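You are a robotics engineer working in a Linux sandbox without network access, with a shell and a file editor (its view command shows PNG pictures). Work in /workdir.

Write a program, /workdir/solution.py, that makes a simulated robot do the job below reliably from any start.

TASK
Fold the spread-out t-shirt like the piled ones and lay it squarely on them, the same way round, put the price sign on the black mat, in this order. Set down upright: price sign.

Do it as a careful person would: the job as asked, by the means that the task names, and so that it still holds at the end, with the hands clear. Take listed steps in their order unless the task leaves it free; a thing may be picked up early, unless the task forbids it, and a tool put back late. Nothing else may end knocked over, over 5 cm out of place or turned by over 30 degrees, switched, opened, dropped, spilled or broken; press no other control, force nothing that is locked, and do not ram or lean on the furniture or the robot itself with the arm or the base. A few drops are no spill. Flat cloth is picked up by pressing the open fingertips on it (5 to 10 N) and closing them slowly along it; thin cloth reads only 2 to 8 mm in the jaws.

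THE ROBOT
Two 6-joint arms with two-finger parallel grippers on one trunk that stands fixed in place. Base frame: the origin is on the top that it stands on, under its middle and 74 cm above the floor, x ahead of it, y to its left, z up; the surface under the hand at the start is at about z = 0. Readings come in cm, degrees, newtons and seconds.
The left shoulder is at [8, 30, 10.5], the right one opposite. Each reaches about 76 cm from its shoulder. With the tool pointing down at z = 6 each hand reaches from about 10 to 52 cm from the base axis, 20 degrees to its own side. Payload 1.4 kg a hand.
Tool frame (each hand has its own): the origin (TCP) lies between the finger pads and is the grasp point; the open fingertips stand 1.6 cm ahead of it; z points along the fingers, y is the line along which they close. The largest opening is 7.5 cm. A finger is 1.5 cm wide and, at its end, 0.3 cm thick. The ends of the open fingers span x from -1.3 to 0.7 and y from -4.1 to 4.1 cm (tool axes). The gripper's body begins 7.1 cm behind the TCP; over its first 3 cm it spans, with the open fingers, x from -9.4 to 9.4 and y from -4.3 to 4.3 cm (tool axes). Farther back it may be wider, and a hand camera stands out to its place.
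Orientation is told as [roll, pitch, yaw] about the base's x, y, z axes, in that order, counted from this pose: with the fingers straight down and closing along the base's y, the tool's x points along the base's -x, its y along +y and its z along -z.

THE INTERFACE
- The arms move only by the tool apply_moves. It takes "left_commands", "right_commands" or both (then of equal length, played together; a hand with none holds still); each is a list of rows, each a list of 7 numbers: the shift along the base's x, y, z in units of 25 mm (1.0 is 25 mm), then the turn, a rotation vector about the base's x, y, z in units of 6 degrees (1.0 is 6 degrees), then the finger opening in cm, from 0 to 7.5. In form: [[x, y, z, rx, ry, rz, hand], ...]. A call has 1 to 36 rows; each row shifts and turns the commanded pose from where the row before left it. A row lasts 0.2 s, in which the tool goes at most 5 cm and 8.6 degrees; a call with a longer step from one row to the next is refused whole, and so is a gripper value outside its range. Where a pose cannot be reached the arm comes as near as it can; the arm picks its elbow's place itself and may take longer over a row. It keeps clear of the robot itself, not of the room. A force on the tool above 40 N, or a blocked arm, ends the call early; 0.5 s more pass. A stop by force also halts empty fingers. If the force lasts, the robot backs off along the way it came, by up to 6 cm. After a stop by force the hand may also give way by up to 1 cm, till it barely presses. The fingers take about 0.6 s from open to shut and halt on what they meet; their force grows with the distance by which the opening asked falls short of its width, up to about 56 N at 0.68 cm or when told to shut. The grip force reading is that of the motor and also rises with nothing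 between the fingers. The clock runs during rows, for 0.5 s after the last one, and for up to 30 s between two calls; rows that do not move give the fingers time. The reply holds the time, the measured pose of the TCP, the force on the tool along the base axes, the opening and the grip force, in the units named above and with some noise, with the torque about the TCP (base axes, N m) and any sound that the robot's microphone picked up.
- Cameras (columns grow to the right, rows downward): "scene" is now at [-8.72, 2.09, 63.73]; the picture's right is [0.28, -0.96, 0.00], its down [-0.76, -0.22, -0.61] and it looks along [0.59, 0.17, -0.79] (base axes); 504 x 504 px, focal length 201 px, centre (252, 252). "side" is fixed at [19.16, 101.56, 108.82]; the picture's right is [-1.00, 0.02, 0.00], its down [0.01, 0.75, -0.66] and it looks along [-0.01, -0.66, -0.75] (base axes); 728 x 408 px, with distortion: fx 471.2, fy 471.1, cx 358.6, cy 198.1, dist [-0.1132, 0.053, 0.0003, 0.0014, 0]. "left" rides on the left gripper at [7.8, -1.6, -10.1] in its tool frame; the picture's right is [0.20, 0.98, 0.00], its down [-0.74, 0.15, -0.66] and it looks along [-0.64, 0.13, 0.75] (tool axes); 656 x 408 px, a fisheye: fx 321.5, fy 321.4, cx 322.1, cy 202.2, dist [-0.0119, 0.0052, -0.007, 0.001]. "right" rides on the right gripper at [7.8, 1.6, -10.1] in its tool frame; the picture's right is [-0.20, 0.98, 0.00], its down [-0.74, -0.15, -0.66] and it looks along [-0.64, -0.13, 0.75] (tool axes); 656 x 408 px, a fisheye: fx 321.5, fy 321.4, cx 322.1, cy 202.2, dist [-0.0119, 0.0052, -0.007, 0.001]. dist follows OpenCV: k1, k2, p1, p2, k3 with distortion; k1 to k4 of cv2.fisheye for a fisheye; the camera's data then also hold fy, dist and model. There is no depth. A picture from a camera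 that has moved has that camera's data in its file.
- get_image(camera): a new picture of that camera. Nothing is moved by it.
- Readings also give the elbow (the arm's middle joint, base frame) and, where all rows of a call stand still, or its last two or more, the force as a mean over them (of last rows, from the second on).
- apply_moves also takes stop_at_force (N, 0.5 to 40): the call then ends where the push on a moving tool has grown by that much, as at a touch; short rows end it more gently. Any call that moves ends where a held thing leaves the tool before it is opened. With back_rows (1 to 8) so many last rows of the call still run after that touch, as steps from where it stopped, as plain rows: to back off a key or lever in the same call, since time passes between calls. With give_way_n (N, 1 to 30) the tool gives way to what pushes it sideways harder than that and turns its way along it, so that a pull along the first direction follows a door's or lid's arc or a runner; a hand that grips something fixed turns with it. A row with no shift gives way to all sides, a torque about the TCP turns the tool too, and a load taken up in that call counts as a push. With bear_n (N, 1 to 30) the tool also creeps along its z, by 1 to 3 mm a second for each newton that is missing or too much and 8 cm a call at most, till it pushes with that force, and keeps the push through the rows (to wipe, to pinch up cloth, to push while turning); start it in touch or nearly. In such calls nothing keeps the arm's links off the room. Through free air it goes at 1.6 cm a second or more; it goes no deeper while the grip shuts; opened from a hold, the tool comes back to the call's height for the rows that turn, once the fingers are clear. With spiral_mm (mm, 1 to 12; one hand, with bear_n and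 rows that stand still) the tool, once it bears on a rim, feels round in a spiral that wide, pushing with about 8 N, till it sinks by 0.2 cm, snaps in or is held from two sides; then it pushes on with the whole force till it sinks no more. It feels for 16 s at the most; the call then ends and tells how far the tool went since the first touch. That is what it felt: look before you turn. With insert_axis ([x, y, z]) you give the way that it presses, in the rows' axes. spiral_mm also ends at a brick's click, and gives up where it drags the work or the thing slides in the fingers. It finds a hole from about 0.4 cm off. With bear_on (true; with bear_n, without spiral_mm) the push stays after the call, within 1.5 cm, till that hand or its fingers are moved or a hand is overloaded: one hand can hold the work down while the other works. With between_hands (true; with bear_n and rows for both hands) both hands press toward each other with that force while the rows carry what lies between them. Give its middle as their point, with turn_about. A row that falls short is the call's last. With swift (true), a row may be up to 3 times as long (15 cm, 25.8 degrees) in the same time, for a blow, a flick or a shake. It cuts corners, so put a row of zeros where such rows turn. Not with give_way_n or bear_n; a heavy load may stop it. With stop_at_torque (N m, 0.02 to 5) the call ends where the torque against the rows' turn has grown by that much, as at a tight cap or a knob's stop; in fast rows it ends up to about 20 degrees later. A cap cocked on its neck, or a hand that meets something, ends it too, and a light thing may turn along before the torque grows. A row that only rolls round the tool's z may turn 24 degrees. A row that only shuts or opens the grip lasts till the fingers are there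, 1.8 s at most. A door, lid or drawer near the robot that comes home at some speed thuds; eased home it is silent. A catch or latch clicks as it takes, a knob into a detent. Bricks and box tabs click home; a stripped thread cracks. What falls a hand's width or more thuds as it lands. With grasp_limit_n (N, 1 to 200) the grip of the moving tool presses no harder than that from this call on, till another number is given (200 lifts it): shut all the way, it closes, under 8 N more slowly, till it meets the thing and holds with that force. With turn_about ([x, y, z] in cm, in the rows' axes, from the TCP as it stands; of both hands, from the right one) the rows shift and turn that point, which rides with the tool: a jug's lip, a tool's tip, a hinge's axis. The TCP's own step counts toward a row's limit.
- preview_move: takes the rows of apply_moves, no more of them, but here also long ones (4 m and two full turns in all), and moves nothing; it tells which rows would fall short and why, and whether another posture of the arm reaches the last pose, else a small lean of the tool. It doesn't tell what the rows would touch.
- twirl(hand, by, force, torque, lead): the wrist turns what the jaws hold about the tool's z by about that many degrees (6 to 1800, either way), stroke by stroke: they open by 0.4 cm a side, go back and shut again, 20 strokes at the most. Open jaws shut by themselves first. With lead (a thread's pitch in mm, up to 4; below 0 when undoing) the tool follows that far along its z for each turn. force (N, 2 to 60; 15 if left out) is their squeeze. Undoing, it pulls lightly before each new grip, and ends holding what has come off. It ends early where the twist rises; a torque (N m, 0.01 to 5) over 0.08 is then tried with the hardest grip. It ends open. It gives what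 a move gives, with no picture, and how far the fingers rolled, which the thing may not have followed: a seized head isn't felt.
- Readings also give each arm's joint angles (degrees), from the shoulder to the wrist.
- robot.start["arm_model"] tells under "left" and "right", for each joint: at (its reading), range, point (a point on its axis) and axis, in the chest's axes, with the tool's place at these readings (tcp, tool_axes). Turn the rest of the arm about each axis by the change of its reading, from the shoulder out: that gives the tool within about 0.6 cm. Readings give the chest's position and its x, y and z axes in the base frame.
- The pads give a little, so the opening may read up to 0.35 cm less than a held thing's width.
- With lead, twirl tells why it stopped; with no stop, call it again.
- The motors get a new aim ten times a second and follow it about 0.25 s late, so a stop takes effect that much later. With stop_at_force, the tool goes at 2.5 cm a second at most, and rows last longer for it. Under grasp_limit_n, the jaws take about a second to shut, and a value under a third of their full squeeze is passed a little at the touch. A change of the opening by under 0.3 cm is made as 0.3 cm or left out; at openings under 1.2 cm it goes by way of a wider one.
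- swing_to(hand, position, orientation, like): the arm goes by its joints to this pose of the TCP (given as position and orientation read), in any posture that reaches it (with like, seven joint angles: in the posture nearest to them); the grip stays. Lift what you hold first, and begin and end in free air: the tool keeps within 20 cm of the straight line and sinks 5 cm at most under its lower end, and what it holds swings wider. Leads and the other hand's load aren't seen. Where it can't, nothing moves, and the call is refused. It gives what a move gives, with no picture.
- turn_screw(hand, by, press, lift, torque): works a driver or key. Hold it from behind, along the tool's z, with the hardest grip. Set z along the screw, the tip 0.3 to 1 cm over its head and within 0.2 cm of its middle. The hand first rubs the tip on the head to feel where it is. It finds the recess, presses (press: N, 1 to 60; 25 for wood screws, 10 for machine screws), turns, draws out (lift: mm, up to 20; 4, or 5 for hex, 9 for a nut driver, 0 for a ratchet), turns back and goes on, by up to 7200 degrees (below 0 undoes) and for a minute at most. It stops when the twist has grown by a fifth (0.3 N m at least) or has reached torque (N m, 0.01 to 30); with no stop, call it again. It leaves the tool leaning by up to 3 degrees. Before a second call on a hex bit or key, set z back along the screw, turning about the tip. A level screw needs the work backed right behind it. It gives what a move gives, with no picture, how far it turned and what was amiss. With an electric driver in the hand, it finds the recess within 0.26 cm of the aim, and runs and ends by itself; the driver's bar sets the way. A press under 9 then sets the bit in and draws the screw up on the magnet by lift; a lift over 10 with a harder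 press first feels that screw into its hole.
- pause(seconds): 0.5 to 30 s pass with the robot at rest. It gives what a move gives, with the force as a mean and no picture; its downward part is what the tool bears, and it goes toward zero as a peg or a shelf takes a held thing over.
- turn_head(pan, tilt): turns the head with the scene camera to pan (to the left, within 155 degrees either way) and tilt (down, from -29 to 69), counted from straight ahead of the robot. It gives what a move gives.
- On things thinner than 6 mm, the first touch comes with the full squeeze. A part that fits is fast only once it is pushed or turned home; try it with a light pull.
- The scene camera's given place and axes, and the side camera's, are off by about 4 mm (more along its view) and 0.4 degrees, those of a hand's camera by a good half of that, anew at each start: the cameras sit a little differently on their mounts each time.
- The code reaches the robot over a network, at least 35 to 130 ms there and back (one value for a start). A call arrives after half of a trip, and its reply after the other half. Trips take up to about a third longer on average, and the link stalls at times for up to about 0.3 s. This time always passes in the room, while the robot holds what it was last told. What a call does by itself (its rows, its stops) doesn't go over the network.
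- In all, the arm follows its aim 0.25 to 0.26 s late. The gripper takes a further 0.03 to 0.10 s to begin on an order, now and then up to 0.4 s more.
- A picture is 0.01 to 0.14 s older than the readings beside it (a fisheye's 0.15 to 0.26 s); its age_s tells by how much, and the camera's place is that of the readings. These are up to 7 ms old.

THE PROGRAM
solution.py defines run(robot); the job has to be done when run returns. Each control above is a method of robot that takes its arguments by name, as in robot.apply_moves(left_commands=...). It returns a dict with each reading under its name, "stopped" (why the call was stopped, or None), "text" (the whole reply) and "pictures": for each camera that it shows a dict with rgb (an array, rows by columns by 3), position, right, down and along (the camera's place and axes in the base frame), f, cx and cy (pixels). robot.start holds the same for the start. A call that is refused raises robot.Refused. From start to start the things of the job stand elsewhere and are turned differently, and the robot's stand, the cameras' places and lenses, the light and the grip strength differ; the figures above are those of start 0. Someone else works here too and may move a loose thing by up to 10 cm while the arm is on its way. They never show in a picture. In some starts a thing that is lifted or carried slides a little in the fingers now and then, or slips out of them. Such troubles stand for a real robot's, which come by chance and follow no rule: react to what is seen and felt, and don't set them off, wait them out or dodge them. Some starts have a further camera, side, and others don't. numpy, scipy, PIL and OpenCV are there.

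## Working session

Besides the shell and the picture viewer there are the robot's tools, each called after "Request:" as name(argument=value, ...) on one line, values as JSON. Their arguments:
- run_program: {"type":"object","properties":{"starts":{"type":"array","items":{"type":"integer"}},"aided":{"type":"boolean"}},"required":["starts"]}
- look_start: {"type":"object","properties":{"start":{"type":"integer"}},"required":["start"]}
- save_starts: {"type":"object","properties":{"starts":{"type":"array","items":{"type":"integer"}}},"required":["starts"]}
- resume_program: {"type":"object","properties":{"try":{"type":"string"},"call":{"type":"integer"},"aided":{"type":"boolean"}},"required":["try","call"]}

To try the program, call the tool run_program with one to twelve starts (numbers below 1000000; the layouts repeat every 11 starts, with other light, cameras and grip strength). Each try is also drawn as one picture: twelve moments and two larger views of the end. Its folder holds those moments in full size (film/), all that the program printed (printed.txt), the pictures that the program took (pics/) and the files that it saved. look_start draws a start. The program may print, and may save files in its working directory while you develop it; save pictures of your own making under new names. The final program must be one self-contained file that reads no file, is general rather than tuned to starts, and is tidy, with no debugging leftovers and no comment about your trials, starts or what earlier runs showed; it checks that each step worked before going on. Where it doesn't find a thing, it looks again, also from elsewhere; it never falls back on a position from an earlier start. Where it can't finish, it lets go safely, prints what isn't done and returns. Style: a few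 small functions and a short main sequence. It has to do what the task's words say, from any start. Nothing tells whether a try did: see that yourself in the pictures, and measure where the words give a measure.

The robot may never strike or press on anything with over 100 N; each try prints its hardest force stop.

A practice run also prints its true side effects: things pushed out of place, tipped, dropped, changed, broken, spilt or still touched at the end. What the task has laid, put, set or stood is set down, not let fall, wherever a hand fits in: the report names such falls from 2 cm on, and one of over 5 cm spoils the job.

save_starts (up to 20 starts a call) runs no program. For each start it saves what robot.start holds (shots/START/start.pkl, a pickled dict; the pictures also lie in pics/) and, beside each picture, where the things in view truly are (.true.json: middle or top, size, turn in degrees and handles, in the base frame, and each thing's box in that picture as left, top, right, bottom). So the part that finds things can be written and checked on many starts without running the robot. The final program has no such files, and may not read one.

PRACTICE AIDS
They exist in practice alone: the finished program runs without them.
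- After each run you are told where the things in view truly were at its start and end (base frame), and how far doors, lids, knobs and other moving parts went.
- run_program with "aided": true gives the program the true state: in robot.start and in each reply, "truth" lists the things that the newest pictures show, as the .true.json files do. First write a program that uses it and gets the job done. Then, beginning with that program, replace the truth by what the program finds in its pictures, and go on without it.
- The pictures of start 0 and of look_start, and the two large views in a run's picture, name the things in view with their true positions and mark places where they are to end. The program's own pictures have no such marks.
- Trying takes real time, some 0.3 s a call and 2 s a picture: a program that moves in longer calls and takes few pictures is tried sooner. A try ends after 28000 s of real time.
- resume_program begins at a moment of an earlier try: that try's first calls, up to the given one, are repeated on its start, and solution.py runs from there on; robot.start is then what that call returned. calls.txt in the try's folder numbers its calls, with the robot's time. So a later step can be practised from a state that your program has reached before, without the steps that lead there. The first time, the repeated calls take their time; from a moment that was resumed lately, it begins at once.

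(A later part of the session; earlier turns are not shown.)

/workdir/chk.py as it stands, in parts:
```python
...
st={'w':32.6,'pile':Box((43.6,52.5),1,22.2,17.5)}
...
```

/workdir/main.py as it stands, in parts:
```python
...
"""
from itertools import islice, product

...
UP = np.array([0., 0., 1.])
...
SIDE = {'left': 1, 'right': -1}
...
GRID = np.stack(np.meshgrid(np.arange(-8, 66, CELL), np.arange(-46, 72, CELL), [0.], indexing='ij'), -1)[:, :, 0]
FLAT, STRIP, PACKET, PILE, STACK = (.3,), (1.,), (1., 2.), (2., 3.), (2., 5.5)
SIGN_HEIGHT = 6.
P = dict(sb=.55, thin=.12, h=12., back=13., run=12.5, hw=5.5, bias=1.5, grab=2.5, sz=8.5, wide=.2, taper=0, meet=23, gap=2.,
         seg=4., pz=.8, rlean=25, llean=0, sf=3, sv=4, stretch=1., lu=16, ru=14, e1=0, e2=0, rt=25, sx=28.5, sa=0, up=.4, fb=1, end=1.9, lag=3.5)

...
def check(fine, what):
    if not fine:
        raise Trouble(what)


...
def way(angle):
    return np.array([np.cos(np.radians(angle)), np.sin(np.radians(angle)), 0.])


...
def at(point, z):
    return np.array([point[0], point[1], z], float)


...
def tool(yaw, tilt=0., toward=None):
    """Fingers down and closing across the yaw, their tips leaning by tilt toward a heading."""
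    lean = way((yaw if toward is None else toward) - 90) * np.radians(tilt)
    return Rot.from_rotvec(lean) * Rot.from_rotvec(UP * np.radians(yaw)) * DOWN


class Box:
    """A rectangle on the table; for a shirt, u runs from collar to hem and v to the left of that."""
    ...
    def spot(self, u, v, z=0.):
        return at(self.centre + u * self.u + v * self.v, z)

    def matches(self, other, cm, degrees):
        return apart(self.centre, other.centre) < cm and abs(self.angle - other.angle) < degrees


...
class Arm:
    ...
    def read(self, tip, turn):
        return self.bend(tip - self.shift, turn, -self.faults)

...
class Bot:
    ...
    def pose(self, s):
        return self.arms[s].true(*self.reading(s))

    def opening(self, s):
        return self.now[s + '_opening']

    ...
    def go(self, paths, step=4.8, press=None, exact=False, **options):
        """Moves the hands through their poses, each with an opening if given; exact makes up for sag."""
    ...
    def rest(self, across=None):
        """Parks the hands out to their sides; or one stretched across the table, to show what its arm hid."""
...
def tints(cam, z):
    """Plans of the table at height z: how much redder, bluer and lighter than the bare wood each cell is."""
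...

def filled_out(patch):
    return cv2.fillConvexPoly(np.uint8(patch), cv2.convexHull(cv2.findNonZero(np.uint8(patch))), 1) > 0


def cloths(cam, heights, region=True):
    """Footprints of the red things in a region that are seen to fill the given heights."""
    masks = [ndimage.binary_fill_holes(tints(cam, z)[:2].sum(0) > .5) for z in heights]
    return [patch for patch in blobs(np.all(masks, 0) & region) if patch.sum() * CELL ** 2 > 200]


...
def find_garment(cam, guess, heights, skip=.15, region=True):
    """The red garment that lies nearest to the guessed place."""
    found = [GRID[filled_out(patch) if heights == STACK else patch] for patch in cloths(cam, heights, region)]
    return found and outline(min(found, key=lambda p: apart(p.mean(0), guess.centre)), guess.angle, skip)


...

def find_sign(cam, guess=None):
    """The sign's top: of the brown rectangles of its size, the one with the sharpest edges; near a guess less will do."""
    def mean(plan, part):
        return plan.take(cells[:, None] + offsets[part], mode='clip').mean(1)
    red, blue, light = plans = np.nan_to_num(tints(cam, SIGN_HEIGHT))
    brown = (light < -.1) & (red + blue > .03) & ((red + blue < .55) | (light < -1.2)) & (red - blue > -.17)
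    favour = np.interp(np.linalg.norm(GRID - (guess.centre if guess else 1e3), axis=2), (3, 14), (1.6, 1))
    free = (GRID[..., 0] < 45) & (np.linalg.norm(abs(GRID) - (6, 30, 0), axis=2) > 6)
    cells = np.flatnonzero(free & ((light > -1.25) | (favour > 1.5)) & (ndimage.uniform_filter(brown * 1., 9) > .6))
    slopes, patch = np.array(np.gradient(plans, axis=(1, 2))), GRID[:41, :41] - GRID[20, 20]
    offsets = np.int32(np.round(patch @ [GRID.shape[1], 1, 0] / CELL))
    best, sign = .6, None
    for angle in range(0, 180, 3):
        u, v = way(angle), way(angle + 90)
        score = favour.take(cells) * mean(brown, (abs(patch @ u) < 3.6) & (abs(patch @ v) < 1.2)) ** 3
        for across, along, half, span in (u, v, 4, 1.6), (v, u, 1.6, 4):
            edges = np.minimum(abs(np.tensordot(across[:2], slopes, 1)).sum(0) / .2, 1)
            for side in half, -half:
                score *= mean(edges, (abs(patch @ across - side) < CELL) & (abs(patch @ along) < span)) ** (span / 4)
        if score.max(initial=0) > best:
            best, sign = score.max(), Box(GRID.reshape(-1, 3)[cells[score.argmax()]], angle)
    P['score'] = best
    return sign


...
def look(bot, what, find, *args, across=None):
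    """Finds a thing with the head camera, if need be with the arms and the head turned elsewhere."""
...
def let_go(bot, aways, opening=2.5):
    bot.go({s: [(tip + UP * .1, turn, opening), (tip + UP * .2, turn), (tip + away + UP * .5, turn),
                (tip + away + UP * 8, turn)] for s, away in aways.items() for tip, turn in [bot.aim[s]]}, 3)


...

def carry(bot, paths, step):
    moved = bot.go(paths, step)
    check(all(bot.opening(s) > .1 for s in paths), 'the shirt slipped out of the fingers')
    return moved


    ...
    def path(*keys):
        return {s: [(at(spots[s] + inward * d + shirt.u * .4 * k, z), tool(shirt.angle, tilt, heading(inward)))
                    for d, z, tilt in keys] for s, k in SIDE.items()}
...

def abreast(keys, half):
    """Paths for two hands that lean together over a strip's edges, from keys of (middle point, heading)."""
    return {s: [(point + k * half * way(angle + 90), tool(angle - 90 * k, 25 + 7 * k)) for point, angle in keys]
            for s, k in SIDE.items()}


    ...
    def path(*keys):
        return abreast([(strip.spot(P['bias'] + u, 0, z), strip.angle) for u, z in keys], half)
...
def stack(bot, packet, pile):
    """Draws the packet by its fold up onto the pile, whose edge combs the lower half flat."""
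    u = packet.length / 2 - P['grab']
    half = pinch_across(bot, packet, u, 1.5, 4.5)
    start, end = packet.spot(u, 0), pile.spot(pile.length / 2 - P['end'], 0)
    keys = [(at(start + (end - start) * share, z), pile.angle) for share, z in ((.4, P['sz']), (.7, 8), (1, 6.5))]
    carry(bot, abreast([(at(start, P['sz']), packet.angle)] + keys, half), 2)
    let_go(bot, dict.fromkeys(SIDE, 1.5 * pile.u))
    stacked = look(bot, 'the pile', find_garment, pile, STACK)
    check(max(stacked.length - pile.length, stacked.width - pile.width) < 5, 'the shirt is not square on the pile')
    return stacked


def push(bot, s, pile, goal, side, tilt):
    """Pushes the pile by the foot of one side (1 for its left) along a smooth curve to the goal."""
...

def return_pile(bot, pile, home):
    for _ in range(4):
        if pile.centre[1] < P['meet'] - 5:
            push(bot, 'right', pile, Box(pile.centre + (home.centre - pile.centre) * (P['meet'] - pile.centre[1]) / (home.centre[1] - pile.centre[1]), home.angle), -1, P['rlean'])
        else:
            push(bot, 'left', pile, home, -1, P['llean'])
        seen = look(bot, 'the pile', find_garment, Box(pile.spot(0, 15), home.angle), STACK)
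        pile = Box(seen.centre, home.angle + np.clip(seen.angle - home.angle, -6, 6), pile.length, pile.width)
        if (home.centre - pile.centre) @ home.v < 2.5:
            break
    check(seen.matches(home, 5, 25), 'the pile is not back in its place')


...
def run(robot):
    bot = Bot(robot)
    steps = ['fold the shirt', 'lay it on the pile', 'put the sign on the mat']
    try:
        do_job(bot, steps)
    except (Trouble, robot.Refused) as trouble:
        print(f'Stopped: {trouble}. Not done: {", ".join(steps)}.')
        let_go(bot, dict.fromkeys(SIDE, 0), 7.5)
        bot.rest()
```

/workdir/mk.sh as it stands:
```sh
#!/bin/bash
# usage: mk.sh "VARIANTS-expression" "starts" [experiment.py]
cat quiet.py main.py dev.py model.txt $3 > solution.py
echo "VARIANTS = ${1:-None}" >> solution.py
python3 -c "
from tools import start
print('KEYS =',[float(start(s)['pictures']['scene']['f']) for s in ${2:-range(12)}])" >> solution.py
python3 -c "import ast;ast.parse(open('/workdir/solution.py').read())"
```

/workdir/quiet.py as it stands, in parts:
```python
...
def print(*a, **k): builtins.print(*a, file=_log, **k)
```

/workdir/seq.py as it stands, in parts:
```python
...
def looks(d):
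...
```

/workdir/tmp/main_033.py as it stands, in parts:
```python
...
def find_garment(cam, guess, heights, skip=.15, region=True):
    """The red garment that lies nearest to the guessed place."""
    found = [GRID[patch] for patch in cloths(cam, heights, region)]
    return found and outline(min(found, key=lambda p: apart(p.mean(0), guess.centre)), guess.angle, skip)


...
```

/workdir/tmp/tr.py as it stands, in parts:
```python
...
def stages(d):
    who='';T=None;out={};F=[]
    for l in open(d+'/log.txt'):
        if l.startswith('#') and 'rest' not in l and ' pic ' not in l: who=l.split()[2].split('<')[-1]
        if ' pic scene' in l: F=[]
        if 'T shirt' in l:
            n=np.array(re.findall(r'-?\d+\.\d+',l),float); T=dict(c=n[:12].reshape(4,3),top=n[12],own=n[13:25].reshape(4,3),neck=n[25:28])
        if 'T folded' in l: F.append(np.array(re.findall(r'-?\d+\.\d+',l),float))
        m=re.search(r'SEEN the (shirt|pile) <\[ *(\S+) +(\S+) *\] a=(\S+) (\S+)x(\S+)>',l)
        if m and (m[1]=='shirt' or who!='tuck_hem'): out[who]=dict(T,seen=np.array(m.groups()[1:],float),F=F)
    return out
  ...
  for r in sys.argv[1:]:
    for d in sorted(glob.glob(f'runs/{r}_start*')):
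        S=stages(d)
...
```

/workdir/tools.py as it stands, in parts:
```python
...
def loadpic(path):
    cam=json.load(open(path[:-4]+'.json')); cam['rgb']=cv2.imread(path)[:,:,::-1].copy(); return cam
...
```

```bash
cd /workdir; cat > tmp/sm3.py <<'E'
import sys; sys.path.insert(0,'.'); sys.path.insert(0,'tmp')
from tools import *
import seq,time
from tr import *
G={}; exec(open('main.py').read(),G); GRID=G['GRID']; Box=G['Box']; tints=G['tints']; way=G['way']
def find_stack(cam, pile, H, top, grow):
    red = np.nan_to_num(np.min([tints(cam, z)[:2].sum(0) for z in H], 0)).clip(0, top)
    patch, fits = GRID[:121, :121] - GRID[60, 60], []
    for angle in pile.angle + np.arange(-30, 31, 2):
        inside = np.clip((pile.length / 2 + grow - abs(patch @ way(angle)))*2,0,1) * np.clip((pile.width / 2 + grow- abs(patch @ way(angle + 90)))*2,0,1)
        cover = cv2.filter2D(red, -1, inside / inside.sum(), borderType=cv2.BORDER_CONSTANT)
        fits.append((cover.max(), angle, GRID.reshape(-1, 3)[cover.argmax()]))
    score, angle, centre = max(fits, key=lambda f: f[0])
    return score, Box(centre, angle, pile.length, pile.width)
D=[]
for r in sys.argv[1:]:
    for d in sorted(glob.glob(f'runs/{r}_start*')):
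        ps=[p for p,x in seq.looks(d) if x=='return_pile']; F=[];T=[];who=''
        for l in open(d+'/log.txt'):
            if l.startswith('#') and 'rest' not in l and ' pic ' not in l: who=l.split()[2].split('<')[-1]
            if ' pic scene' in l: F=[]
            if 'T folded' in l: F.append(np.array(re.findall(r'-?\d+\.\d+',l),float))
            m=re.search(r'SEEN the pile <\[ *(\S+) +(\S+) *\] a=(\S+) (\S+)x(\S+)>',l)
            if m and who=='return_pile': T.append((F,np.array(m.groups(),float)))
        for p,(F,seen) in zip(ps,T):
            if F: D.append((d,loadpic(p),np.mean(F,0)[[0,1,3]]-[0,0,90],seen[:3],len(F)))
print(len(D))
E=np.array([s-t for _,_,t,s,_ in D]); far=np.array([t[1]>40 for _,_,t,_,_ in D])
def rep(n,E): print(n,*['| mean %s sd %s max %s'%(E[m].mean(0),E[m].std(0),abs(E[m]).max(0)) for m in (~far,far)])
rep('old',E)
for H,top,grow in ((2,5.5),.7,.7),((2,5.5),1,.7),((2,5.5),.55,.7),((2,5.5),.7,1.2),((1,5.5),.7,.7),((1,6.5),.7,.7):
    t0=time.time(); R=[find_stack(c,Box((0,0),1.7,22.3,17.4),H,top,grow) for _,c,_,_,_ in D]
    E=np.array([np.r_[b.centre[:2],b.angle]-x[2] for (s,b),x in zip(R,D)]); rep((H,top,grow,'%.2f %.2fs'%(min(s for s,b in R),(time.time()-t0)/len(D))),E)
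E
python3 tmp/sm3.py 033 034 035
```

```text
33/workdir/tmp/sm3.py:29: RuntimeWarning: Mean of empty slice.
  def rep(n,E): print(n,*['| mean %s sd %s max %s'%(E[m].mean(0),E[m].std(0),abs(E[m]).max(0)) for m in (~far,far)])
numpy/_core/_methods.py:136: RuntimeWarning: invalid value encountered in divide
  ret = um.true_divide(
numpy/_core/_methods.py:222: RuntimeWarning: Degrees of freedom <= 0 for slice
  ret = _var(a, axis=axis, dtype=dtype, out=out, ddof=ddof,
numpy/_core/_methods.py:180: RuntimeWarning: invalid value encountered in divide
  arrmean = um.true_divide(arrmean, div, out=arrmean,
numpy/_core/_methods.py:211: RuntimeWarning: invalid value encountered in divide
  ret = um.true_divide(
Traceback (most recent call last):
  File "/workdir/tmp/sm3.py", line 30, in <module>
    rep('old',E)
    ~~~^^^^^^^^^
  File "/workdir/tmp/sm3.py", line 29, in rep
    def rep(n,E): print(n,*['| mean %s sd %s max %s'%(E[m].mean(0),E[m].std(0),abs(E[m]).max(0)) for m in (~far,far)])
                                                                               ~~~~~~~~~~~~~^^^
ValueError: zero-size array to reduction operation maximum which has no identity
```

```bash
cd /workdir; for v in "h=14.5,back=14,run=13.5" "h=13,back=16,run=15.5" "h=15.5,back=15,run=14.5"; do echo $v; python3 chk.py 2 "dict($v)" v | grep -E "tuck_hem \||!!!|<<|time" | cut -c1-160; done
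```

```text
h=14.5,back=14,run=13.5
 7 rows err 0.0 left 6 | arms 1.9 motor upper 6 | self 5.2 cam mastfoot left 6 | low 10.7 << #34 34s take_sign<move_sign |l [ 10.2 -14.3   2. ] k-0 t0 F[
 4 rows err 0 | arms 1.9 motor upper 0 | self 99 | low 99.0 << #35 35s take_sign<move_sign |l [ 10.2 -14.3   2. ] k-0 t0 F[
 25 rows err 0.0 left 24 | arms 2.1 motor upper 0 | self 6.2 cam mastfoot left 0 | low 12.2 << #36 41s carry_sign<move_sign |l [29.5 21.8  5. ] k-0 t0 F[1 
 8 rows err 0.0 right 7 | arms 3.6 upper motor 7 | self 6.1 cam mastfoot right 7 | low 5.9 << #70 131s slide<bring |l [45.5  9.1  2. ] k0 t0 F[1 0 0] g6.0
#73 143s pinch<pinch_across<tuck_hem |l [30.  16.9 13. ] k-0 t32 F[1 0 0] g6.00 |r [30.  3. 13.] k-0 t18 F[1 0 0] g6.00
#74 144s pinch<pinch_across<tuck_hem |l [30.  16.9  4.5] k-0 t32 F[1 0 0] g5.50 |r [30.   3.   4.5] k-0 t18 F[1 0 0] g5.50
#75 145s pinch<pinch_across<tuck_hem |l [30.  16.9  0.8] k-0 t32 F[1 0 0] g5.50 |r [30.   3.1  0.8] k-0 t18 F[1 0 0] g5.50
#76 148s pinch<pinch_across<tuck_hem |l [30.  16.9  0.8] k-0 t32 F[1 0 0] g5.50 |r [30.   3.1  0.8] k-0 t18 F[1 0 0] g5.50
#77 151s pinch<pinch_across<tuck_hem |l [30.  16.9  0.7] k-0 t32 F[1 0 0] g0.30 |r [30.   3.1  0.7] k-0 t18 F[1 0 0] g0.30
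#78 152s pinch<pinch_across<tuck_hem |l [30.  16.9  0.7] k-0 t32 F[1 0 0] g0.30 |r [30.   3.1  0.7] k-0 t18 F[1 0 0] g0.30
#79 154s tuck_hem |l [16.  17.5 15.5] k-0 t32 F[1 0 0] g0.30 |r [16.   2.4 15.5] k-0 t18 F[1 0 0] g0.30
#80 157s tuck_hem |l [29.5 17.5  4. ] k-0 t32 F[1 0 0] g0.30 |r [29.5  2.4  4. ] k-0 t18 F[1 0 0] g0.30
#81 158s let_go<tuck_hem |l [31.  17.5 12. ] k-0 t32 F[1 0 0] g2.50 |r [31.   2.4 12. ] k-0 t18 F[1 0 0] g2.50
#82 164s rest<look<tuck_hem |l [15.  57.6 16. ] k0 t3 F[1 0 0] g2.50 |r [ 19.6 -55.6  16. ] k-0 t3 F[1 0 0] g2.50
#152 291s rest |l [15.  57.6 16. ] k0 t3 F[1 0 0] g7.50 |r [ 19.6 -55.6  16. ] k-0 t3 F[1 0 0] g7.50 time 291
h=13,back=16,run=15.5
 7 rows err 0.0 left 6 | arms 1.9 motor upper 6 | self 5.2 cam mastfoot left 6 | low 10.7 << #34 34s take_sign<move_sign |l [ 10.2 -14.3   2. ] k-0 t0 F[
 4 rows err 0 | arms 1.9 motor upper 0 | self 99 | low 99.0 << #35 35s take_sign<move_sign |l [ 10.2 -14.3   2. ] k-0 t0 F[
 25 rows err 0.0 left 24 | arms 2.1 motor upper 0 | self 6.2 cam mastfoot left 0 | low 12.2 << #36 41s carry_sign<move_sign |l [29.5 21.8  5. ] k-0 t0 F[1 
 8 rows err 0.0 right 7 | arms 3.6 upper motor 7 | self 6.1 cam mastfoot right 7 | low 5.9 << #70 131s slide<bring |l [45.5  9.1  2. ] k0 t0 F[1 0 0] g6.0
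#73 143s pinch<pinch_across<tuck_hem |l [30.  16.9 13. ] k-0 t32 F[1 0 0] g6.00 |r [30.  3. 13.] k-0 t18 F[1 0 0] g6.00
#74 144s pinch<pinch_across<tuck_hem |l [30.  16.9  4.5] k-0 t32 F[1 0 0] g5.50 |r [30.   3.   4.5] k-0 t18 F[1 0 0] g5.50
#75 145s pinch<pinch_across<tuck_hem |l [30.  16.9  0.8] k-0 t32 F[1 0 0] g5.50 |r [30.   3.1  0.8] k-0 t18 F[1 0 0] g5.50
#76 148s pinch<pinch_across<tuck_hem |l [30.  16.9  0.8] k-0 t32 F[1 0 0] g5.50 |r [30.   3.1  0.8] k-0 t18 F[1 0 0] g5.50
#77 151s pinch<pinch_across<tuck_hem |l [30.  16.9  0.7] k-0 t32 F[1 0 0] g0.30 |r [30.   3.1  0.7] k-0 t18 F[1 0 0] g0.30
#78 152s pinch<pinch_across<tuck_hem |l [30.  16.9  0.7] k-0 t32 F[1 0 0] g0.30 |r [30.   3.1  0.7] k-0 t18 F[1 0 0] g0.30
#79 154s tuck_hem |l [14.  17.5 14. ] k-0 t32 F[1 0 0] g0.30 |r [14.   2.4 14. ] k-0 t18 F[1 0 0] g0.30
#80 157s tuck_hem |l [29.5 17.5  4. ] k-0 t32 F[1 0 0] g0.30 |r [29.5  2.4  4. ] k-0 t18 F[1 0 0] g0.30
#81 158s let_go<tuck_hem |l [31.  17.5 12. ] k-0 t32 F[1 0 0] g2.50 |r [31.   2.4 12. ] k-0 t18 F[1 0 0] g2.50
#82 164s rest<look<tuck_hem |l [15.  57.6 16. ] k0 t3 F[1 0 0] g2.50 |r [ 19.6 -55.6  16. ] k-0 t3 F[1 0 0] g2.50
#152 291s rest |l [15.  57.6 16. ] k0 t3 F[1 0 0] g7.50 |r [ 19.6 -55.6  16. ] k-0 t3 F[1 0 0] g7.50 time 291
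h=15.5,back=15,run=14.5
 7 rows err 0.0 left 6 | arms 1.9 motor upper 6 | self 5.2 cam mastfoot left 6 | low 10.7 << #34 34s take_sign<move_sign |l [ 10.2 -14.3   2. ] k-0 t0 F[
 4 rows err 0 | arms 1.9 motor upper 0 | self 99 | low 99.0 << #35 35s take_sign<move_sign |l [ 10.2 -14.3   2. ] k-0 t0 F[
 25 rows err 0.0 left 24 | arms 2.1 motor upper 0 | self 6.2 cam mastfoot left 0 | low 12.2 << #36 41s carry_sign<move_sign |l [29.5 21.8  5. ] k-0 t0 F[1 
 8 rows err 0.0 right 7 | arms 3.6 upper motor 7 | self 6.1 cam mastfoot right 7 | low 5.9 << #70 131s slide<bring |l [45.5  9.1  2. ] k0 t0 F[1 0 0] g6.0
#73 143s pinch<pinch_across<tuck_hem |l [30.  16.9 13. ] k-0 t32 F[1 0 0] g6.00 |r [30.  3. 13.] k-0 t18 F[1 0 0] g6.00
#74 144s pinch<pinch_across<tuck_hem |l [30.  16.9  4.5] k-0 t32 F[1 0 0] g5.50 |r [30.   3.   4.5] k-0 t18 F[1 0 0] g5.50
#75 145s pinch<pinch_across<tuck_hem |l [30.  16.9  0.8] k-0 t32 F[1 0 0] g5.50 |r [30.   3.1  0.8] k-0 t18 F[1 0 0] g5.50
#76 148s pinch<pinch_across<tuck_hem |l [30.  16.9  0.8] k-0 t32 F[1 0 0] g5.50 |r [30.   3.1  0.8] k-0 t18 F[1 0 0] g5.50
#77 151s pinch<pinch_across<tuck_hem |l [30.  16.9  0.7] k-0 t32 F[1 0 0] g0.30 |r [30.   3.1  0.7] k-0 t18 F[1 0 0] g0.30
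#78 152s pinch<pinch_across<tuck_hem |l [30.  16.9  0.7] k-0 t32 F[1 0 0] g0.30 |r [30.   3.1  0.7] k-0 t18 F[1 0 0] g0.30
#79 154s tuck_hem |l [15.  17.5 16.5] k-0 t32 F[1 0 0] g0.30 |r [15.   2.4 16.5] k-0 t18 F[1 0 0] g0.30
#80 157s tuck_hem |l [29.5 17.5  4. ] k-0 t32 F[1 0 0] g0.30 |r [29.5  2.4  4. ] k-0 t18 F[1 0 0] g0.30
#81 158s let_go<tuck_hem |l [31.  17.5 12. ] k-0 t32 F[1 0 0] g2.50 |r [31.   2.4 12. ] k-0 t18 F[1 0 0] g2.50
#82 164s rest<look<tuck_hem |l [15.  57.6 16. ] k0 t3 F[1 0 0] g2.50 |r [ 19.6 -55.6  16. ] k-0 t3 F[1 0 0] g2.50
#152 291s rest |l [15.  57.6 16. ] k0 t3 F[1 0 0] g7.50 |r [ 19.6 -55.6  16. ] k-0 t3 F[1 0 0] g7.50 time 291
```

```bash
cd /workdir; sed -i 's/for m in (~far,far)/for m in (~far,far) if m.any()/' tmp/sm3.py; python3 tmp/sm3.py 033 034 035
```

```text
33
old | mean [ 0.3  0.2 -0.1] sd [0.9 1.2 5.5] max [ 2.   5.6 18.5]
((2, 5.5), 0.7, 0.7, '0.43 0.20s') | mean [0.6 0.1 1.2] sd [0.8 0.8 3.5] max [2.  2.3 7.7]
((2, 5.5), 1, 0.7, '0.49 0.20s') | mean [ 0.6 -0.2  1.5] sd [0.7 0.7 1.5] max [1.8 2.3 5.7]
((2, 5.5), 0.55, 0.7, '0.37 0.16s') | mean [0.8 0.3 0.8] sd [0.8 0.9 4.8] max [ 2.5  2.3 13.2]
((2, 5.5), 0.7, 1.2, '0.41 0.17s') | mean [1.  0.2 1.3] sd [0.6 0.7 2.4] max [2.3 1.8 7.2]
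((1, 5.5), 0.7, 0.7, '0.42 0.18s') | mean [1.2 0.5 0.6] sd [0.7 0.8 2.8] max [2.3 2.  6.8]
((1, 6.5), 0.7, 0.7, '0.40 0.20s') | mean [1.1 0.1 0.4] sd [0.6 0.7 2.1] max [2.2 1.5 5.2]
```

```bash
cd /workdir; sed -i 's/^for H,top,grow in .*/for H,top,grow in ((1,6.5),1,.7),((1,6.5),.85,1),((2,6.5),1,.7),((2,6.5),.85,1),((1.5,7),1,.7),((2,6.5),.85,.5):/' tmp/sm3.py; python3 tmp/sm3.py 033 034 035; grep -A3 "SEEN the pile" runs/035_start19/log.txt | grep -B1 -A8 "push<return" | head -0; grep -E "return_pile" runs/035_start19/log.txt | cut -c1-260 | sed -n 14,40p
```

```text
33
old | mean [ 0.3  0.2 -0.1] sd [0.9 1.2 5.5] max [ 2.   5.6 18.5]
((1, 6.5), 1, 0.7, '0.46 0.20s') | mean [1.  0.  0.6] sd [0.6 0.7 1.9] max [2.  1.5 5.2]
((1, 6.5), 0.85, 1, '0.43 0.18s') | mean [1.3 0.2 1.2] sd [0.6 0.7 1.8] max [2.4 1.3 5.2]
((2, 6.5), 1, 0.7, '0.47 0.19s') | mean [ 0.4 -0.4  1.2] sd [0.6 0.6 2.1] max [1.5 2.  5.2]
((2, 6.5), 0.85, 1, '0.43 0.17s') | mean [ 0.7 -0.3  1.1] sd [0.6 0.7 1.9] max [1.8 1.8 5.2]
((1.5, 7), 1, 0.7, '0.46 0.17s') | mean [ 0.7 -0.3  1.1] sd [0.6 0.7 1.8] max [1.8 1.8 5.2]
((2, 6.5), 0.85, 0.5, '0.46 0.17s') | mean [ 0.2 -0.5  0.6] sd [0.7 0.7 2.6] max [2.  2.3 6.8]
#171 347s push<return_pile |l [47.7  9.6  3. ] k1 t1 F[-8  5 -2] g7.46
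#172 349s touch<push<return_pile |l [48.3  9.2  1.8] k2 t3 F[ 2 -2  2] g7.46
#173 350s touch<push<return_pile |l [48.3  9.2  0.6] k3 t3 F[ 7 -5  8] g7.46
#174 352s touch<push<return_pile |l [48.3  9.2  0.7] k3 t3 F[ 4 -3  5] g7.46
#175 353s push<return_pile |l [48.3  9.4  0.6] k2 t3 F[ 8 -9  6] g7.46
#176 354s push<return_pile |l [48.7 12.8  0.6] k2 t5 F[ 7 -8  6] g7.46
#177 356s push<return_pile |l [50.1 18.6  0.6] k2 t3 F[-10   2   0] g7.46
#178 356s push<return_pile |l [50.5 21.2  0.6] k1 t3 F[-10   2   0] g7.46
#179 358s push<return_pile |l [50.7 23.3  0.5] k1 t4 F[ 9 -7  6] g7.46
#180 359s push<return_pile |l [50.  27.9  0.5] k2 t5 F[ 5 -4  1] g7.46
#181 360s push<return_pile |l [48.8 31.7  0.5] k2 t6 F[ 8 -5  5] g7.45
#182 361s push<return_pile |l [47.4 35.3  0.5] k3 t5 F[ 8 -5  5] g7.45
#183 362s push<return_pile |l [45.4 38.7  0.5] k3 t5 F[ 6 -4  2] g7.45
#184 363s push<return_pile |l [43.6 41.4  0.6] k3 t5 F[-3  0  0] g7.46 STOP stopped in row 2 (left hand): the force on the tool passed its limit at 40 N (the readings are from after the stop); the commanded pose is now the measured one time_s: 363.0 left_posit
#185 365s push<return_pile |l [44.8 37.4 13.3] k5 t7 F[ 2  0 -1] g7.46
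```

```bash
cd /workdir; python3 - <<'E'
s=open('main.py').read()
def rep(a,b):
    global s
    assert s.count(a)==1,a
    s=s.replace(a,b)
rep("(2., 3.), (2., 5.5)","(2., 3.), (2., 6.5)")
rep('''def filled_out(patch):
    return cv2.fillConvexPoly(np.uint8(patch), cv2.convexHull(cv2.findNonZero(np.uint8(patch))), 1) > 0


''','')
rep("found = [GRID[filled_out(patch) if heights == STACK else patch] for patch in cloths(cam, heights, region)]","found = [GRID[patch] for patch in cloths(cam, heights, region)]")
rep('''def find_sign(cam, guess=None):''','''def find_stack(cam, pile):
    """Where a box of the pile's size covers the most red, and how far red cloth sticks out beyond that box."""
    red = np.nan_to_num(np.min([tints(cam, z)[:2].sum(0) for z in STACK], 0)).clip(0, 1)
    patch, best, box = GRID[:121, :121] - GRID[60, 60], .3, None
    for angle in pile.angle + np.arange(-30, 31, 2):
        inside = np.clip(.7 - Box((0, 0), angle, pile.length, pile.width).beyond(patch), 0, .5)
        cover = cv2.filter2D(red, -1, inside / inside.sum(), borderType=cv2.BORDER_CONSTANT)
        if cover.max() > best:
            best, box = cover.max(), Box(GRID.reshape(-1, 3)[cover.argmax()], angle, pile.length, pile.width)
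    return box and (box, max((box.beyond(GRID[patch]).max() for patch in cloths(cam, STACK)), default=0))


def find_sign(cam, guess=None):''')
rep('''    def matches(self''','''    def beyond(self, points):
        offsets = points - self.centre
        return np.maximum(abs(offsets @ self.u) - self.length / 2, abs(offsets @ self.v) - self.width / 2)

    def matches(self''')
rep('''def carry(bot, paths, step):
    moved = bot.go(paths, step)
    check(all(bot.opening(s) > .1 for s in paths), 'the shirt slipped out of the fingers')
    return moved
''','''def carry(bot, paths, step, exact=False):
    bot.go(paths, step, exact=exact)
    check(all(bot.opening(s) > .1 for s in paths), 'the shirt slipped out of the fingers')
''')
rep('''def abreast(keys, half):
    """Paths for two hands that lean together over a strip's edges, from keys of (middle point, heading)."""
    return {s: [(point + k * half * way(angle + 90), tool(angle - 90 * k, 25 + 7 * k)) for point, angle in keys]
            for s, k in SIDE.items()}
''','''def abreast(keys, half, ahead=0.):
    """Paths for two hands that lean together over a strip's edges, from keys of (middle point, heading)."""
    return {s: [(Box(point, angle).spot(k * ahead, k * half, point[2]), tool(angle - 90 * k, 25 + 7 * k))
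                for point, angle in keys] for s, k in SIDE.items()}
''')
rep('''    keys = [(at(start + (end - start) * share, z), pile.angle) for share, z in ((.4, P['sz']), (.7, 8), (1, 6.5))]
    carry(bot, abreast([(at(start, P['sz']), packet.angle)] + keys, half), 2)
    let_go(bot, dict.fromkeys(SIDE, 1.5 * pile.u))
    stacked = look(bot, 'the pile', find_garment, pile, STACK)
    check(max(stacked.length - pile.length, stacked.width - pile.width) < 5, 'the shirt is not square on the pile')
    return stacked
''','''    ahead = (bot.pose('left')[0] - bot.pose('right')[0]) @ packet.u / 2 - P['ah']
    keys = [(at(start + (end - start) * share, z), pile.angle) for share, z in ((.4, 8.5), (.75, 7.8), (1, 6.5))]
    carry(bot, abreast([(at(start, 8.5), packet.angle)] + keys[:-1], half, ahead), 2)
    carry(bot, abreast(keys[-1:], half, ahead), 2, exact=1 - UP)
    let_go(bot, dict.fromkeys(SIDE, 1.5 * pile.u))
    stacked, overhang = look(bot, 'the pile', find_stack, pile)
    check(overhang < 4.5, 'the shirt is not square on the pile')
    return stacked
''')
rep('''            push(bot, 'right', pile, Box(pile.centre + (home.centre - pile.centre) * (P['meet'] - pile.centre[1]) / (home.centre[1] - pile.centre[1]), home.angle), -1, P['rlean'])
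''','''            share = (P['meet'] - pile.centre[1]) / (home.centre[1] - pile.centre[1])
            push(bot, 'right', pile, Box(pile.centre + (home.centre - pile.centre) * share, home.angle), -1, P['rlean'])
''')
rep('''        seen = look(bot, 'the pile', find_garment, Box(pile.spot(0, 15), home.angle), STACK)
''','''        seen, overhang = look(bot, 'the pile', find_stack, home)
        check(overhang < 4.5, 'the shirt has shifted on the pile')
''')
rep("end=1.9, lag=3.5)","end=2.7, lag=3.5, ah=.4)")
rep('''        let_go(bot, dict.fromkeys(SIDE, 0), 7.5)
        bot.rest()''','''        with suppress(Trouble, robot.Refused):
            let_go(bot, dict.fromkeys(SIDE, 0), 7.5)
            bot.rest()''')
rep("from itertools import","from contextlib import suppress\nfrom itertools import")
open('main.py','w').write(s)
c=open('chk.py').read()
c=c.replace("    g=a[0]\n","    g=a[0]\n    if find is G['find_stack']: return st['pile'],0\n")
open('chk.py','w').write(c)
E
cat > tmp/sm4.py <<'E'
import sys; sys.path.insert(0,'.'); sys.path.insert(0,'tmp')
from tools import *
import seq,glob
G={}; exec(open('main.py').read(),G); Box=G['Box']
for r in sys.argv[1:]:
    for d in sorted(glob.glob(f'runs/{r}_start*')):
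        out=[G['find_stack'](loadpic(p),Box((0,0),1.7,22.3,17.4)) for p,x in seq.looks(d) if x in('return_pile','stack')]
        if out: print(d[5:].replace('start','').ljust(7),*['(%.1f %.1f %3.0f) %.1f'%(*b.centre[:2],b.angle,o) for b,o in out])
E
python3 tmp/sm4.py 033 034 035; python3 chk.py 2 "dict(h=14.5,back=14,run=13.5)" v | grep -E "stack \||<<|time" | cut -c1-160
```

```text
033_0   (46.8 10.5   2) 1.3 (47.5 24.8   2) 2.0 (43.5 53.5  -2) 1.6 (43.2 54.8   8) 1.9
033_1   (48.0 5.8  -4) 1.4 (48.2 21.2  -4) 1.7 (40.2 51.5   2) 1.4 (40.0 51.8   4) 1.2
033_10  (46.8 8.0  -0) 1.1 (47.8 24.0  -0) 1.5 (42.5 52.8   2) 1.5 (42.5 52.8   2) 1.5
033_11  (47.2 9.5   6) 1.3 (46.8 21.0   4) 1.3 (42.8 51.2   2) 1.0 (42.5 51.8  -2) 0.0
033_2   (46.8 10.0  -0) 0.9 (47.8 19.5  -2) 1.6 (47.8 19.5  -2) 1.6 (43.0 51.2  -2) 1.2 (43.0 51.2  -2) 1.2
033_3   (47.0 9.8  -2) 0.9 (47.2 19.8  -2) 1.3 (47.2 19.8  -0) 1.5 (42.8 48.2  -0) 1.3 (42.5 49.0  -0) 1.1
033_4   (48.8 9.2  -2) 1.3 (48.8 20.8  -4) 5.5 (39.8 53.8   4) 3.8 (40.0 53.5   4) 0.0 (39.8 54.0   4) 3.8
033_5   (47.0 6.8  -2) 2.1 (47.2 22.8  -0) 1.9 (41.5 52.0  -0) 1.0 (41.5 52.2  -0) 0.9
033_6   (48.5 10.0  -2) 2.7 (48.8 19.5   4) 3.2 (42.2 54.2   2) 2.7 (42.2 54.2   2) 2.7
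033_8   (47.5 7.5  -2) 0.9 (47.8 24.8  -2) 1.6 (42.8 52.0  -0) 1.5
033_9   (47.2 9.0  -0) 1.1 (47.8 22.5  -2) 1.8 (43.0 52.0  -0) 2.0 (43.0 52.5   2) 1.8
034_12  (48.2 10.5   2) 1.0 (49.5 22.5 -12) 1.7 (40.0 50.0  -2) 1.4 (39.2 50.5   4) 1.3
034_14  (47.0 8.5  -2) 0.7 (47.5 24.2  -0) 0.8 (42.5 51.5  -2) 0.5 (42.5 51.5  -2) 0.7
034_15  (47.5 7.5  -4) 1.3 (47.8 23.2   2) 2.3 (42.8 52.0  -2) 1.2 (42.5 52.5  -2) 1.7
034_17  (47.2 11.5   4) 0.6 (47.2 22.8  -4) 0.8 (41.0 50.8  -4) 0.8 (41.0 50.5  -4) 0.7
034_20  (48.2 10.2  -0) 1.6 (48.5 23.8  -4) 2.9 (42.5 53.2  -6) 2.0 (42.5 53.5  -2) 1.7
034_21  (46.5 6.2  -4) 1.3 (47.8 24.2  -0) 1.8 (43.2 52.0  -0) 2.0 (42.8 53.0   8) 2.2
034_22  (47.8 10.8  -0) 1.3 (48.0 24.2  -2) 2.1 (44.0 52.0  -2) 2.0 (43.8 54.8   4) 0.0
034_7   (46.8 9.0  -2) 1.3 (48.2 24.8  -4) 2.6 (43.2 53.2  -4) 2.2 (43.0 55.5   8) 1.6
035_13  (47.0 9.8  -4) 0.8 (47.2 24.0  -2) 1.5 (43.5 51.8  -0) 0.6 (43.5 51.5  -2) 0.5
035_16  (47.0 8.0  -0) 0.8 (48.2 25.2  -4) 1.3 (42.2 50.8  -4) 0.6 (42.0 50.8  -6) 0.0
035_19  (48.2 8.8  -0) 0.8 (49.0 23.2  -2) 1.3 (42.8 51.0  -0) 0.8 (42.5 51.0  -2) 1.2
035_23  (48.0 10.2  -2) 1.4 (47.8 23.8   2) 2.5 (42.2 54.8  -0) 3.0 (41.5 56.5  14) 3.4
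035_24  (48.8 10.2  -4) 1.5 (49.8 23.5  -8) 1.0 (41.2 52.5  -0) 0.8 (41.5 52.5  -0) 0.6
035_25  (47.2 9.8  -2) 1.1 (48.0 23.5  -2) 1.6 (42.2 52.2  -2) 2.0 (42.2 52.0  -2) 2.3
035_26  (48.2 7.5  -4) 0.7 (46.8 21.5  -2) 1.3 (41.0 52.5  -2) 1.1 (41.2 52.5  -2) 1.1
035_27  (47.8 8.2  -4) 1.6 (48.5 23.0  -2) 2.5 (43.2 52.2  -4) 2.0 (43.0 53.0  -6) 0.0
035_28  (48.5 8.8   4) 0.8 (49.5 25.2  -4) 1.8 (45.0 53.0  -4) 0.5 (45.0 53.2  -2) 0.0
035_29  (48.0 9.5  -0) 1.8 (48.8 23.0  -6) 1.0 (40.8 53.0  -0) 0.6 (40.8 53.2   2) 0.6
035_30  (47.8 8.0   2) 1.2 (48.0 23.5  -2) 1.0 (42.0 52.0  -0) 0.8 (42.0 52.2   2) 0.7
035_4   (49.0 9.0  -4) 1.0 (48.8 22.5  -2) 1.3 (41.0 51.5  -0) 0.6 (41.2 51.8  -0) 0.4
 7 rows err 0.0 left 6 | arms 1.9 motor upper 6 | self 5.2 cam mastfoot left 6 | low 10.7 << #34 34s take_sign<move_sign |l [ 10.2 -14.3   2. ] k-0 t0 F[
 4 rows err 0 | arms 1.9 motor upper 0 | self 99 | low 99.0 << #35 35s take_sign<move_sign |l [ 10.2 -14.3   2. ] k-0 t0 F[
 25 rows err 0.0 left 24 | arms 2.1 motor upper 0 | self 6.2 cam mastfoot left 0 | low 12.2 << #36 41s carry_sign<move_sign |l [29.5 21.8  5. ] k-0 t0 F[1 
 8 rows err 0.0 right 7 | arms 3.6 upper motor 7 | self 6.1 cam mastfoot right 7 | low 5.9 << #70 131s slide<bring |l [45.5  9.1  2. ] k0 t0 F[1 0 0] g6.0
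#102 193s pinch<pinch_across<stack |l [28.  16.9 13. ] k-0 t32 F[1 0 0] g7.50 |r [28.  3. 13.] k0 t18 F[1 0 0] g2.50
#103 194s pinch<pinch_across<stack |l [28.  16.9  6. ] k-0 t32 F[1 0 0] g4.50 |r [28.  3.  6.] k0 t18 F[1 0 0] g4.50
#104 196s pinch<pinch_across<stack |l [28.  16.9  2.3] k-0 t32 F[1 0 0] g4.50 |r [28.   3.1  2.3] k0 t18 F[1 0 0] g4.50
#105 199s pinch<pinch_across<stack |l [28.  16.9  2.3] k-0 t32 F[1 0 0] g4.50 |r [28.   3.1  2.3] k0 t18 F[1 0 0] g4.50
#106 201s pinch<pinch_across<stack |l [28.  16.9  2.3] k-0 t32 F[1 0 0] g0.30 |r [28.   3.1  2.3] k0 t18 F[1 0 0] g0.30
#107 202s pinch<pinch_across<stack |l [28.  16.9  2.2] k-0 t32 F[1 0 0] g0.30 |r [28.   3.1  2.2] k0 t18 F[1 0 0] g0.30
#108 205s stack<stack |l [46.  17.2  8.8] k0 t32 F[1 0 0] g0.30 |r [45.9  2.1  8.8] k-3 t21 F[1 0 0] g0.30
#109 207s stack<stack |l [52.  17.   7.5] k0 t32 F[1 0 0] g0.30 |r [51.9  1.9  7.5] k-10 t28 F[1 0 0] g0.30
#110 209s let_go<stack<stack |l [53.5 17.  15.5] k8 t35 F[1 0 0] g2.50 |r [53.4  1.8 15.5] k-17 t37 F[1 0 0] g2.50
#111 214s rest<look<stack |l [15.  57.6 16. ] k0 t3 F[1 0 0] g2.50 |r [ 19.6 -55.6  16. ] k0 t3 F[1 0 0] g2.50
#153 292s rest |l [15.  57.6 16. ] k0 t3 F[1 0 0] g7.50 |r [ 19.6 -55.6  16. ] k0 t3 F[1 0 0] g7.50 time 292
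```

```bash
cd /workdir; cat > tmp/hm.py <<'E'
import sys; sys.path.insert(0,'tmp')
from tr import *
A=[]
for r in sys.argv[1:]:
    for d in sorted(glob.glob(f'runs/{r}_start*')):
        S=stages(d)
        if 'return_pile' not in S: continue
        F=sorted(S['return_pile']['F'],key=lambda f:-f[2])
        if len(F)<2: continue
        sp=[l for l in open(d+'/log.txt') if 'SEEN the pile' in l]
        D=np.r_[F[0][[0,1,3]]-[44.2,52.2,91],F[1][[0,1,3]]-[43.1,52.9,89]]; A.append(D)
        print(d[5:].replace('start','').ljust(7),D,'%.1f %.1f'%(np.hypot(*D[:2]),np.hypot(*D[3:5])),*[re.search('<.*?a=\S+',l)[0] for l in sp[1:-1]])
A=np.array(A); print(A.mean(0),A.std(0))
E
python3 tmp/hm.py 034 035 2>/dev/null
```

```text
034_12  [-2.6 -0.6 -1.  -2.7 -1.3 -1. ] 2.7 3.0 <[47.8 10.5] a=6.0 <[47.7 10.8] a=-1.6 <[49.  23.3] a=-13.2
034_14  [-1.8 -0.1 -3.  -1.7 -0.8 -1. ] 1.8 1.9 <[47.   8.7] a=-1.5 <[47.2  8.5] a=-1.5 <[47.4 24.5] a=-1.7
034_15  [-1.4  0.1 -5.  -1.7 -0.8 -1. ] 1.4 1.9 <[47.7  7.9] a=-4.1 <[47.4  7.6] a=-2.4 <[48. 24.] a=-0.8
034_17  [-2.2 -0.5 -3.  -2.  -1.2 -1. ] 2.3 2.3 <[47.  11.5] a=6.4 <[47.5 11.6] a=3.0 <[47.3 23.1] a=-5.1
034_20  [-1.6  0.8 -5.  -1.5 -0.2 -1. ] 1.8 1.5 <[48.4 10.8] a=1.9 <[48.4 10.1] a=0.0 <[48.8 24.6] a=-8.9
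034_21  [-1.1 -0.3 -3.  -1.  -0.9 -1. ] 1.1 1.3 <[46.8  5.8] a=-6.8 <[46.6  6.5] a=-3.0 <[47.6 24.9] a=-3.1
034_22  [-1.2  0.  -4.  -0.9 -0.5 -2. ] 1.2 1.0 <[47.7 10.7] a=2.2 <[47.6 11. ] a=0.0 <[48.2 24.9] a=-4.5
034_7   [ 0.4  0.5 -8.  -0.3 -0.1 -3. ] 0.6 0.3 <[46.7  9.4] a=-0.8 <[46.5  9. ] a=-0.8 <[47.9 25.5] a=-7.4
035_13  [-0.4  0.  -3.  -1.2 -0.6 -1. ] 0.4 1.3 <[46.9 10. ] a=-2.4 <[47.1 10. ] a=-5.5 <[47.2 24.6] a=-3.4
035_16  [-1.8  0.2 -7.  -1.7 -1.  -1. ] 1.8 2.0 <[47.   8.9] a=-4.2 <[46.9  8. ] a=-0.8 <[48.1 25.8] a=-6.3
035_19  [-1.5 -0.6 -4.  -1.7 -1.9  1. ] 1.6 2.5 <[48.3  9.2] a=-1.6 <[48.4  8.6] a=-1.5 <[49.1 23.5] a=-6.1
035_23  [-2.7  1.9 -4.  -2.7  1.4 -2. ] 3.3 3.0 <[48.2 10.3] a=-1.4 <[48.7 10.6] a=-3.1 <[48.4 24.7] a=-1.4
035_24  [-3.   0.2 -1.  -2.9 -0.6  0. ] 3.0 3.0 <[48.6 10.1] a=-2.4 <[49.4 10.4] a=-4.6 <[50.3 23.9] a=-7.6
035_25  [-1.7  0.  -2.  -2.  -0.8  0. ] 1.7 2.2 <[47.3  9.8] a=-2.3 <[47.6  9.9] a=-3.6 <[48.2 24.2] a=-4.1
035_26  [-2.2  0.9 -2.  -2.6  0.   0. ] 2.4 2.6 <[48.4  8.3] a=-3.5 <[48.6  7.6] a=-5.2 <[46.8 22. ] a=-1.8
035_27  [-1.2  1.  -5.  -1.3 -0.3 -1. ] 1.6 1.3 <[47.8  9. ] a=-3.4 <[47.8  8.2] a=-2.2 <[48.8 23.8] a=-5.2
035_28  [ 3.   0.9 -9.   1.   0.4 -4. ] 3.1 1.1 <[47.6  9.7] a=-2.4 <[44.9  8.5] a=-0.0 <[48.2 24.8] a=-24.9
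035_29  [-3.1  0.4 -2.  -3.1 -0.3  0. ] 3.1 3.1 <[48.2  9.7] a=-2.1 <[48.9  9.4] a=-1.5 <[49.4 23.3] a=-6.6
035_30  [-1.8  0.9 -8.  -1.8 -0.9  0. ] 2.0 2.0 <[47.7  9.4] a=-2.3 <[47.8  8.1] a=2.1 <[48.  23.9] a=-2.5
035_4   [-2.4 -0.1  0.  -2.4 -1.   0. ] 2.4 2.6 <[49.   9.7] a=-3.0 <[49.2  9.2] a=-4.6 <[49.2 23. ] a=-2.1
[-1.5  0.3 -4.  -1.7 -0.6 -0.9] [1.3 0.6 2.4 0.9 0.7 1.1]
```

```bash
cd /workdir; python3 - <<'E'
s=open('main.py').read()
def rep(a,b):
    global s
    assert s.count(a)==1,a
    s=s.replace(a,b)
rep('''        seen, overhang = look(bot, 'the pile', find_stack, home)
        check(overhang < 4.5, 'the shirt has shifted on the pile')
''','''        seen, _ = look(bot, 'the pile', find_stack, home)
''')
rep("overhang < 4.5","overhang < 5")
rep("push(bot, 'left', pile, home, -1, P['llean'])","push(bot, 'left', pile, Box(home.spot(1, 0), home.angle), -1, P['llean'])")
rep("wide=.2, taper=0","wide=.3, taper=0")
open('main.py','w').write(s)
t=open('tmp/tr.py').read()
t=t.replace("r'SEEN the (shirt|pile) <","r'SEEN the (shirt|pile) \\(?<")
open('tmp/tr.py','w').write(t)
E
python3 chk.py 2 "dict(h=14.5,back=14,run=13.5)" | tail -1
./mk.sh "[dict(h=14.5,back=14,run=13.5,close=1),dict(h=13,back=16,run=15.5,close=1),dict(h=15.5,back=15,run=14.5,close=1)]" "[33,35,36,38,40,41,42,43,44,46,47,48]"
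```

```text
#153 292s rest |l [15.  57.6 16. ] k0 t3 F[1 0 0] g7.50 |r [ 19.6 -55.6  16. ] k0 t3 F[1 0 0] g7.50 time 292
```

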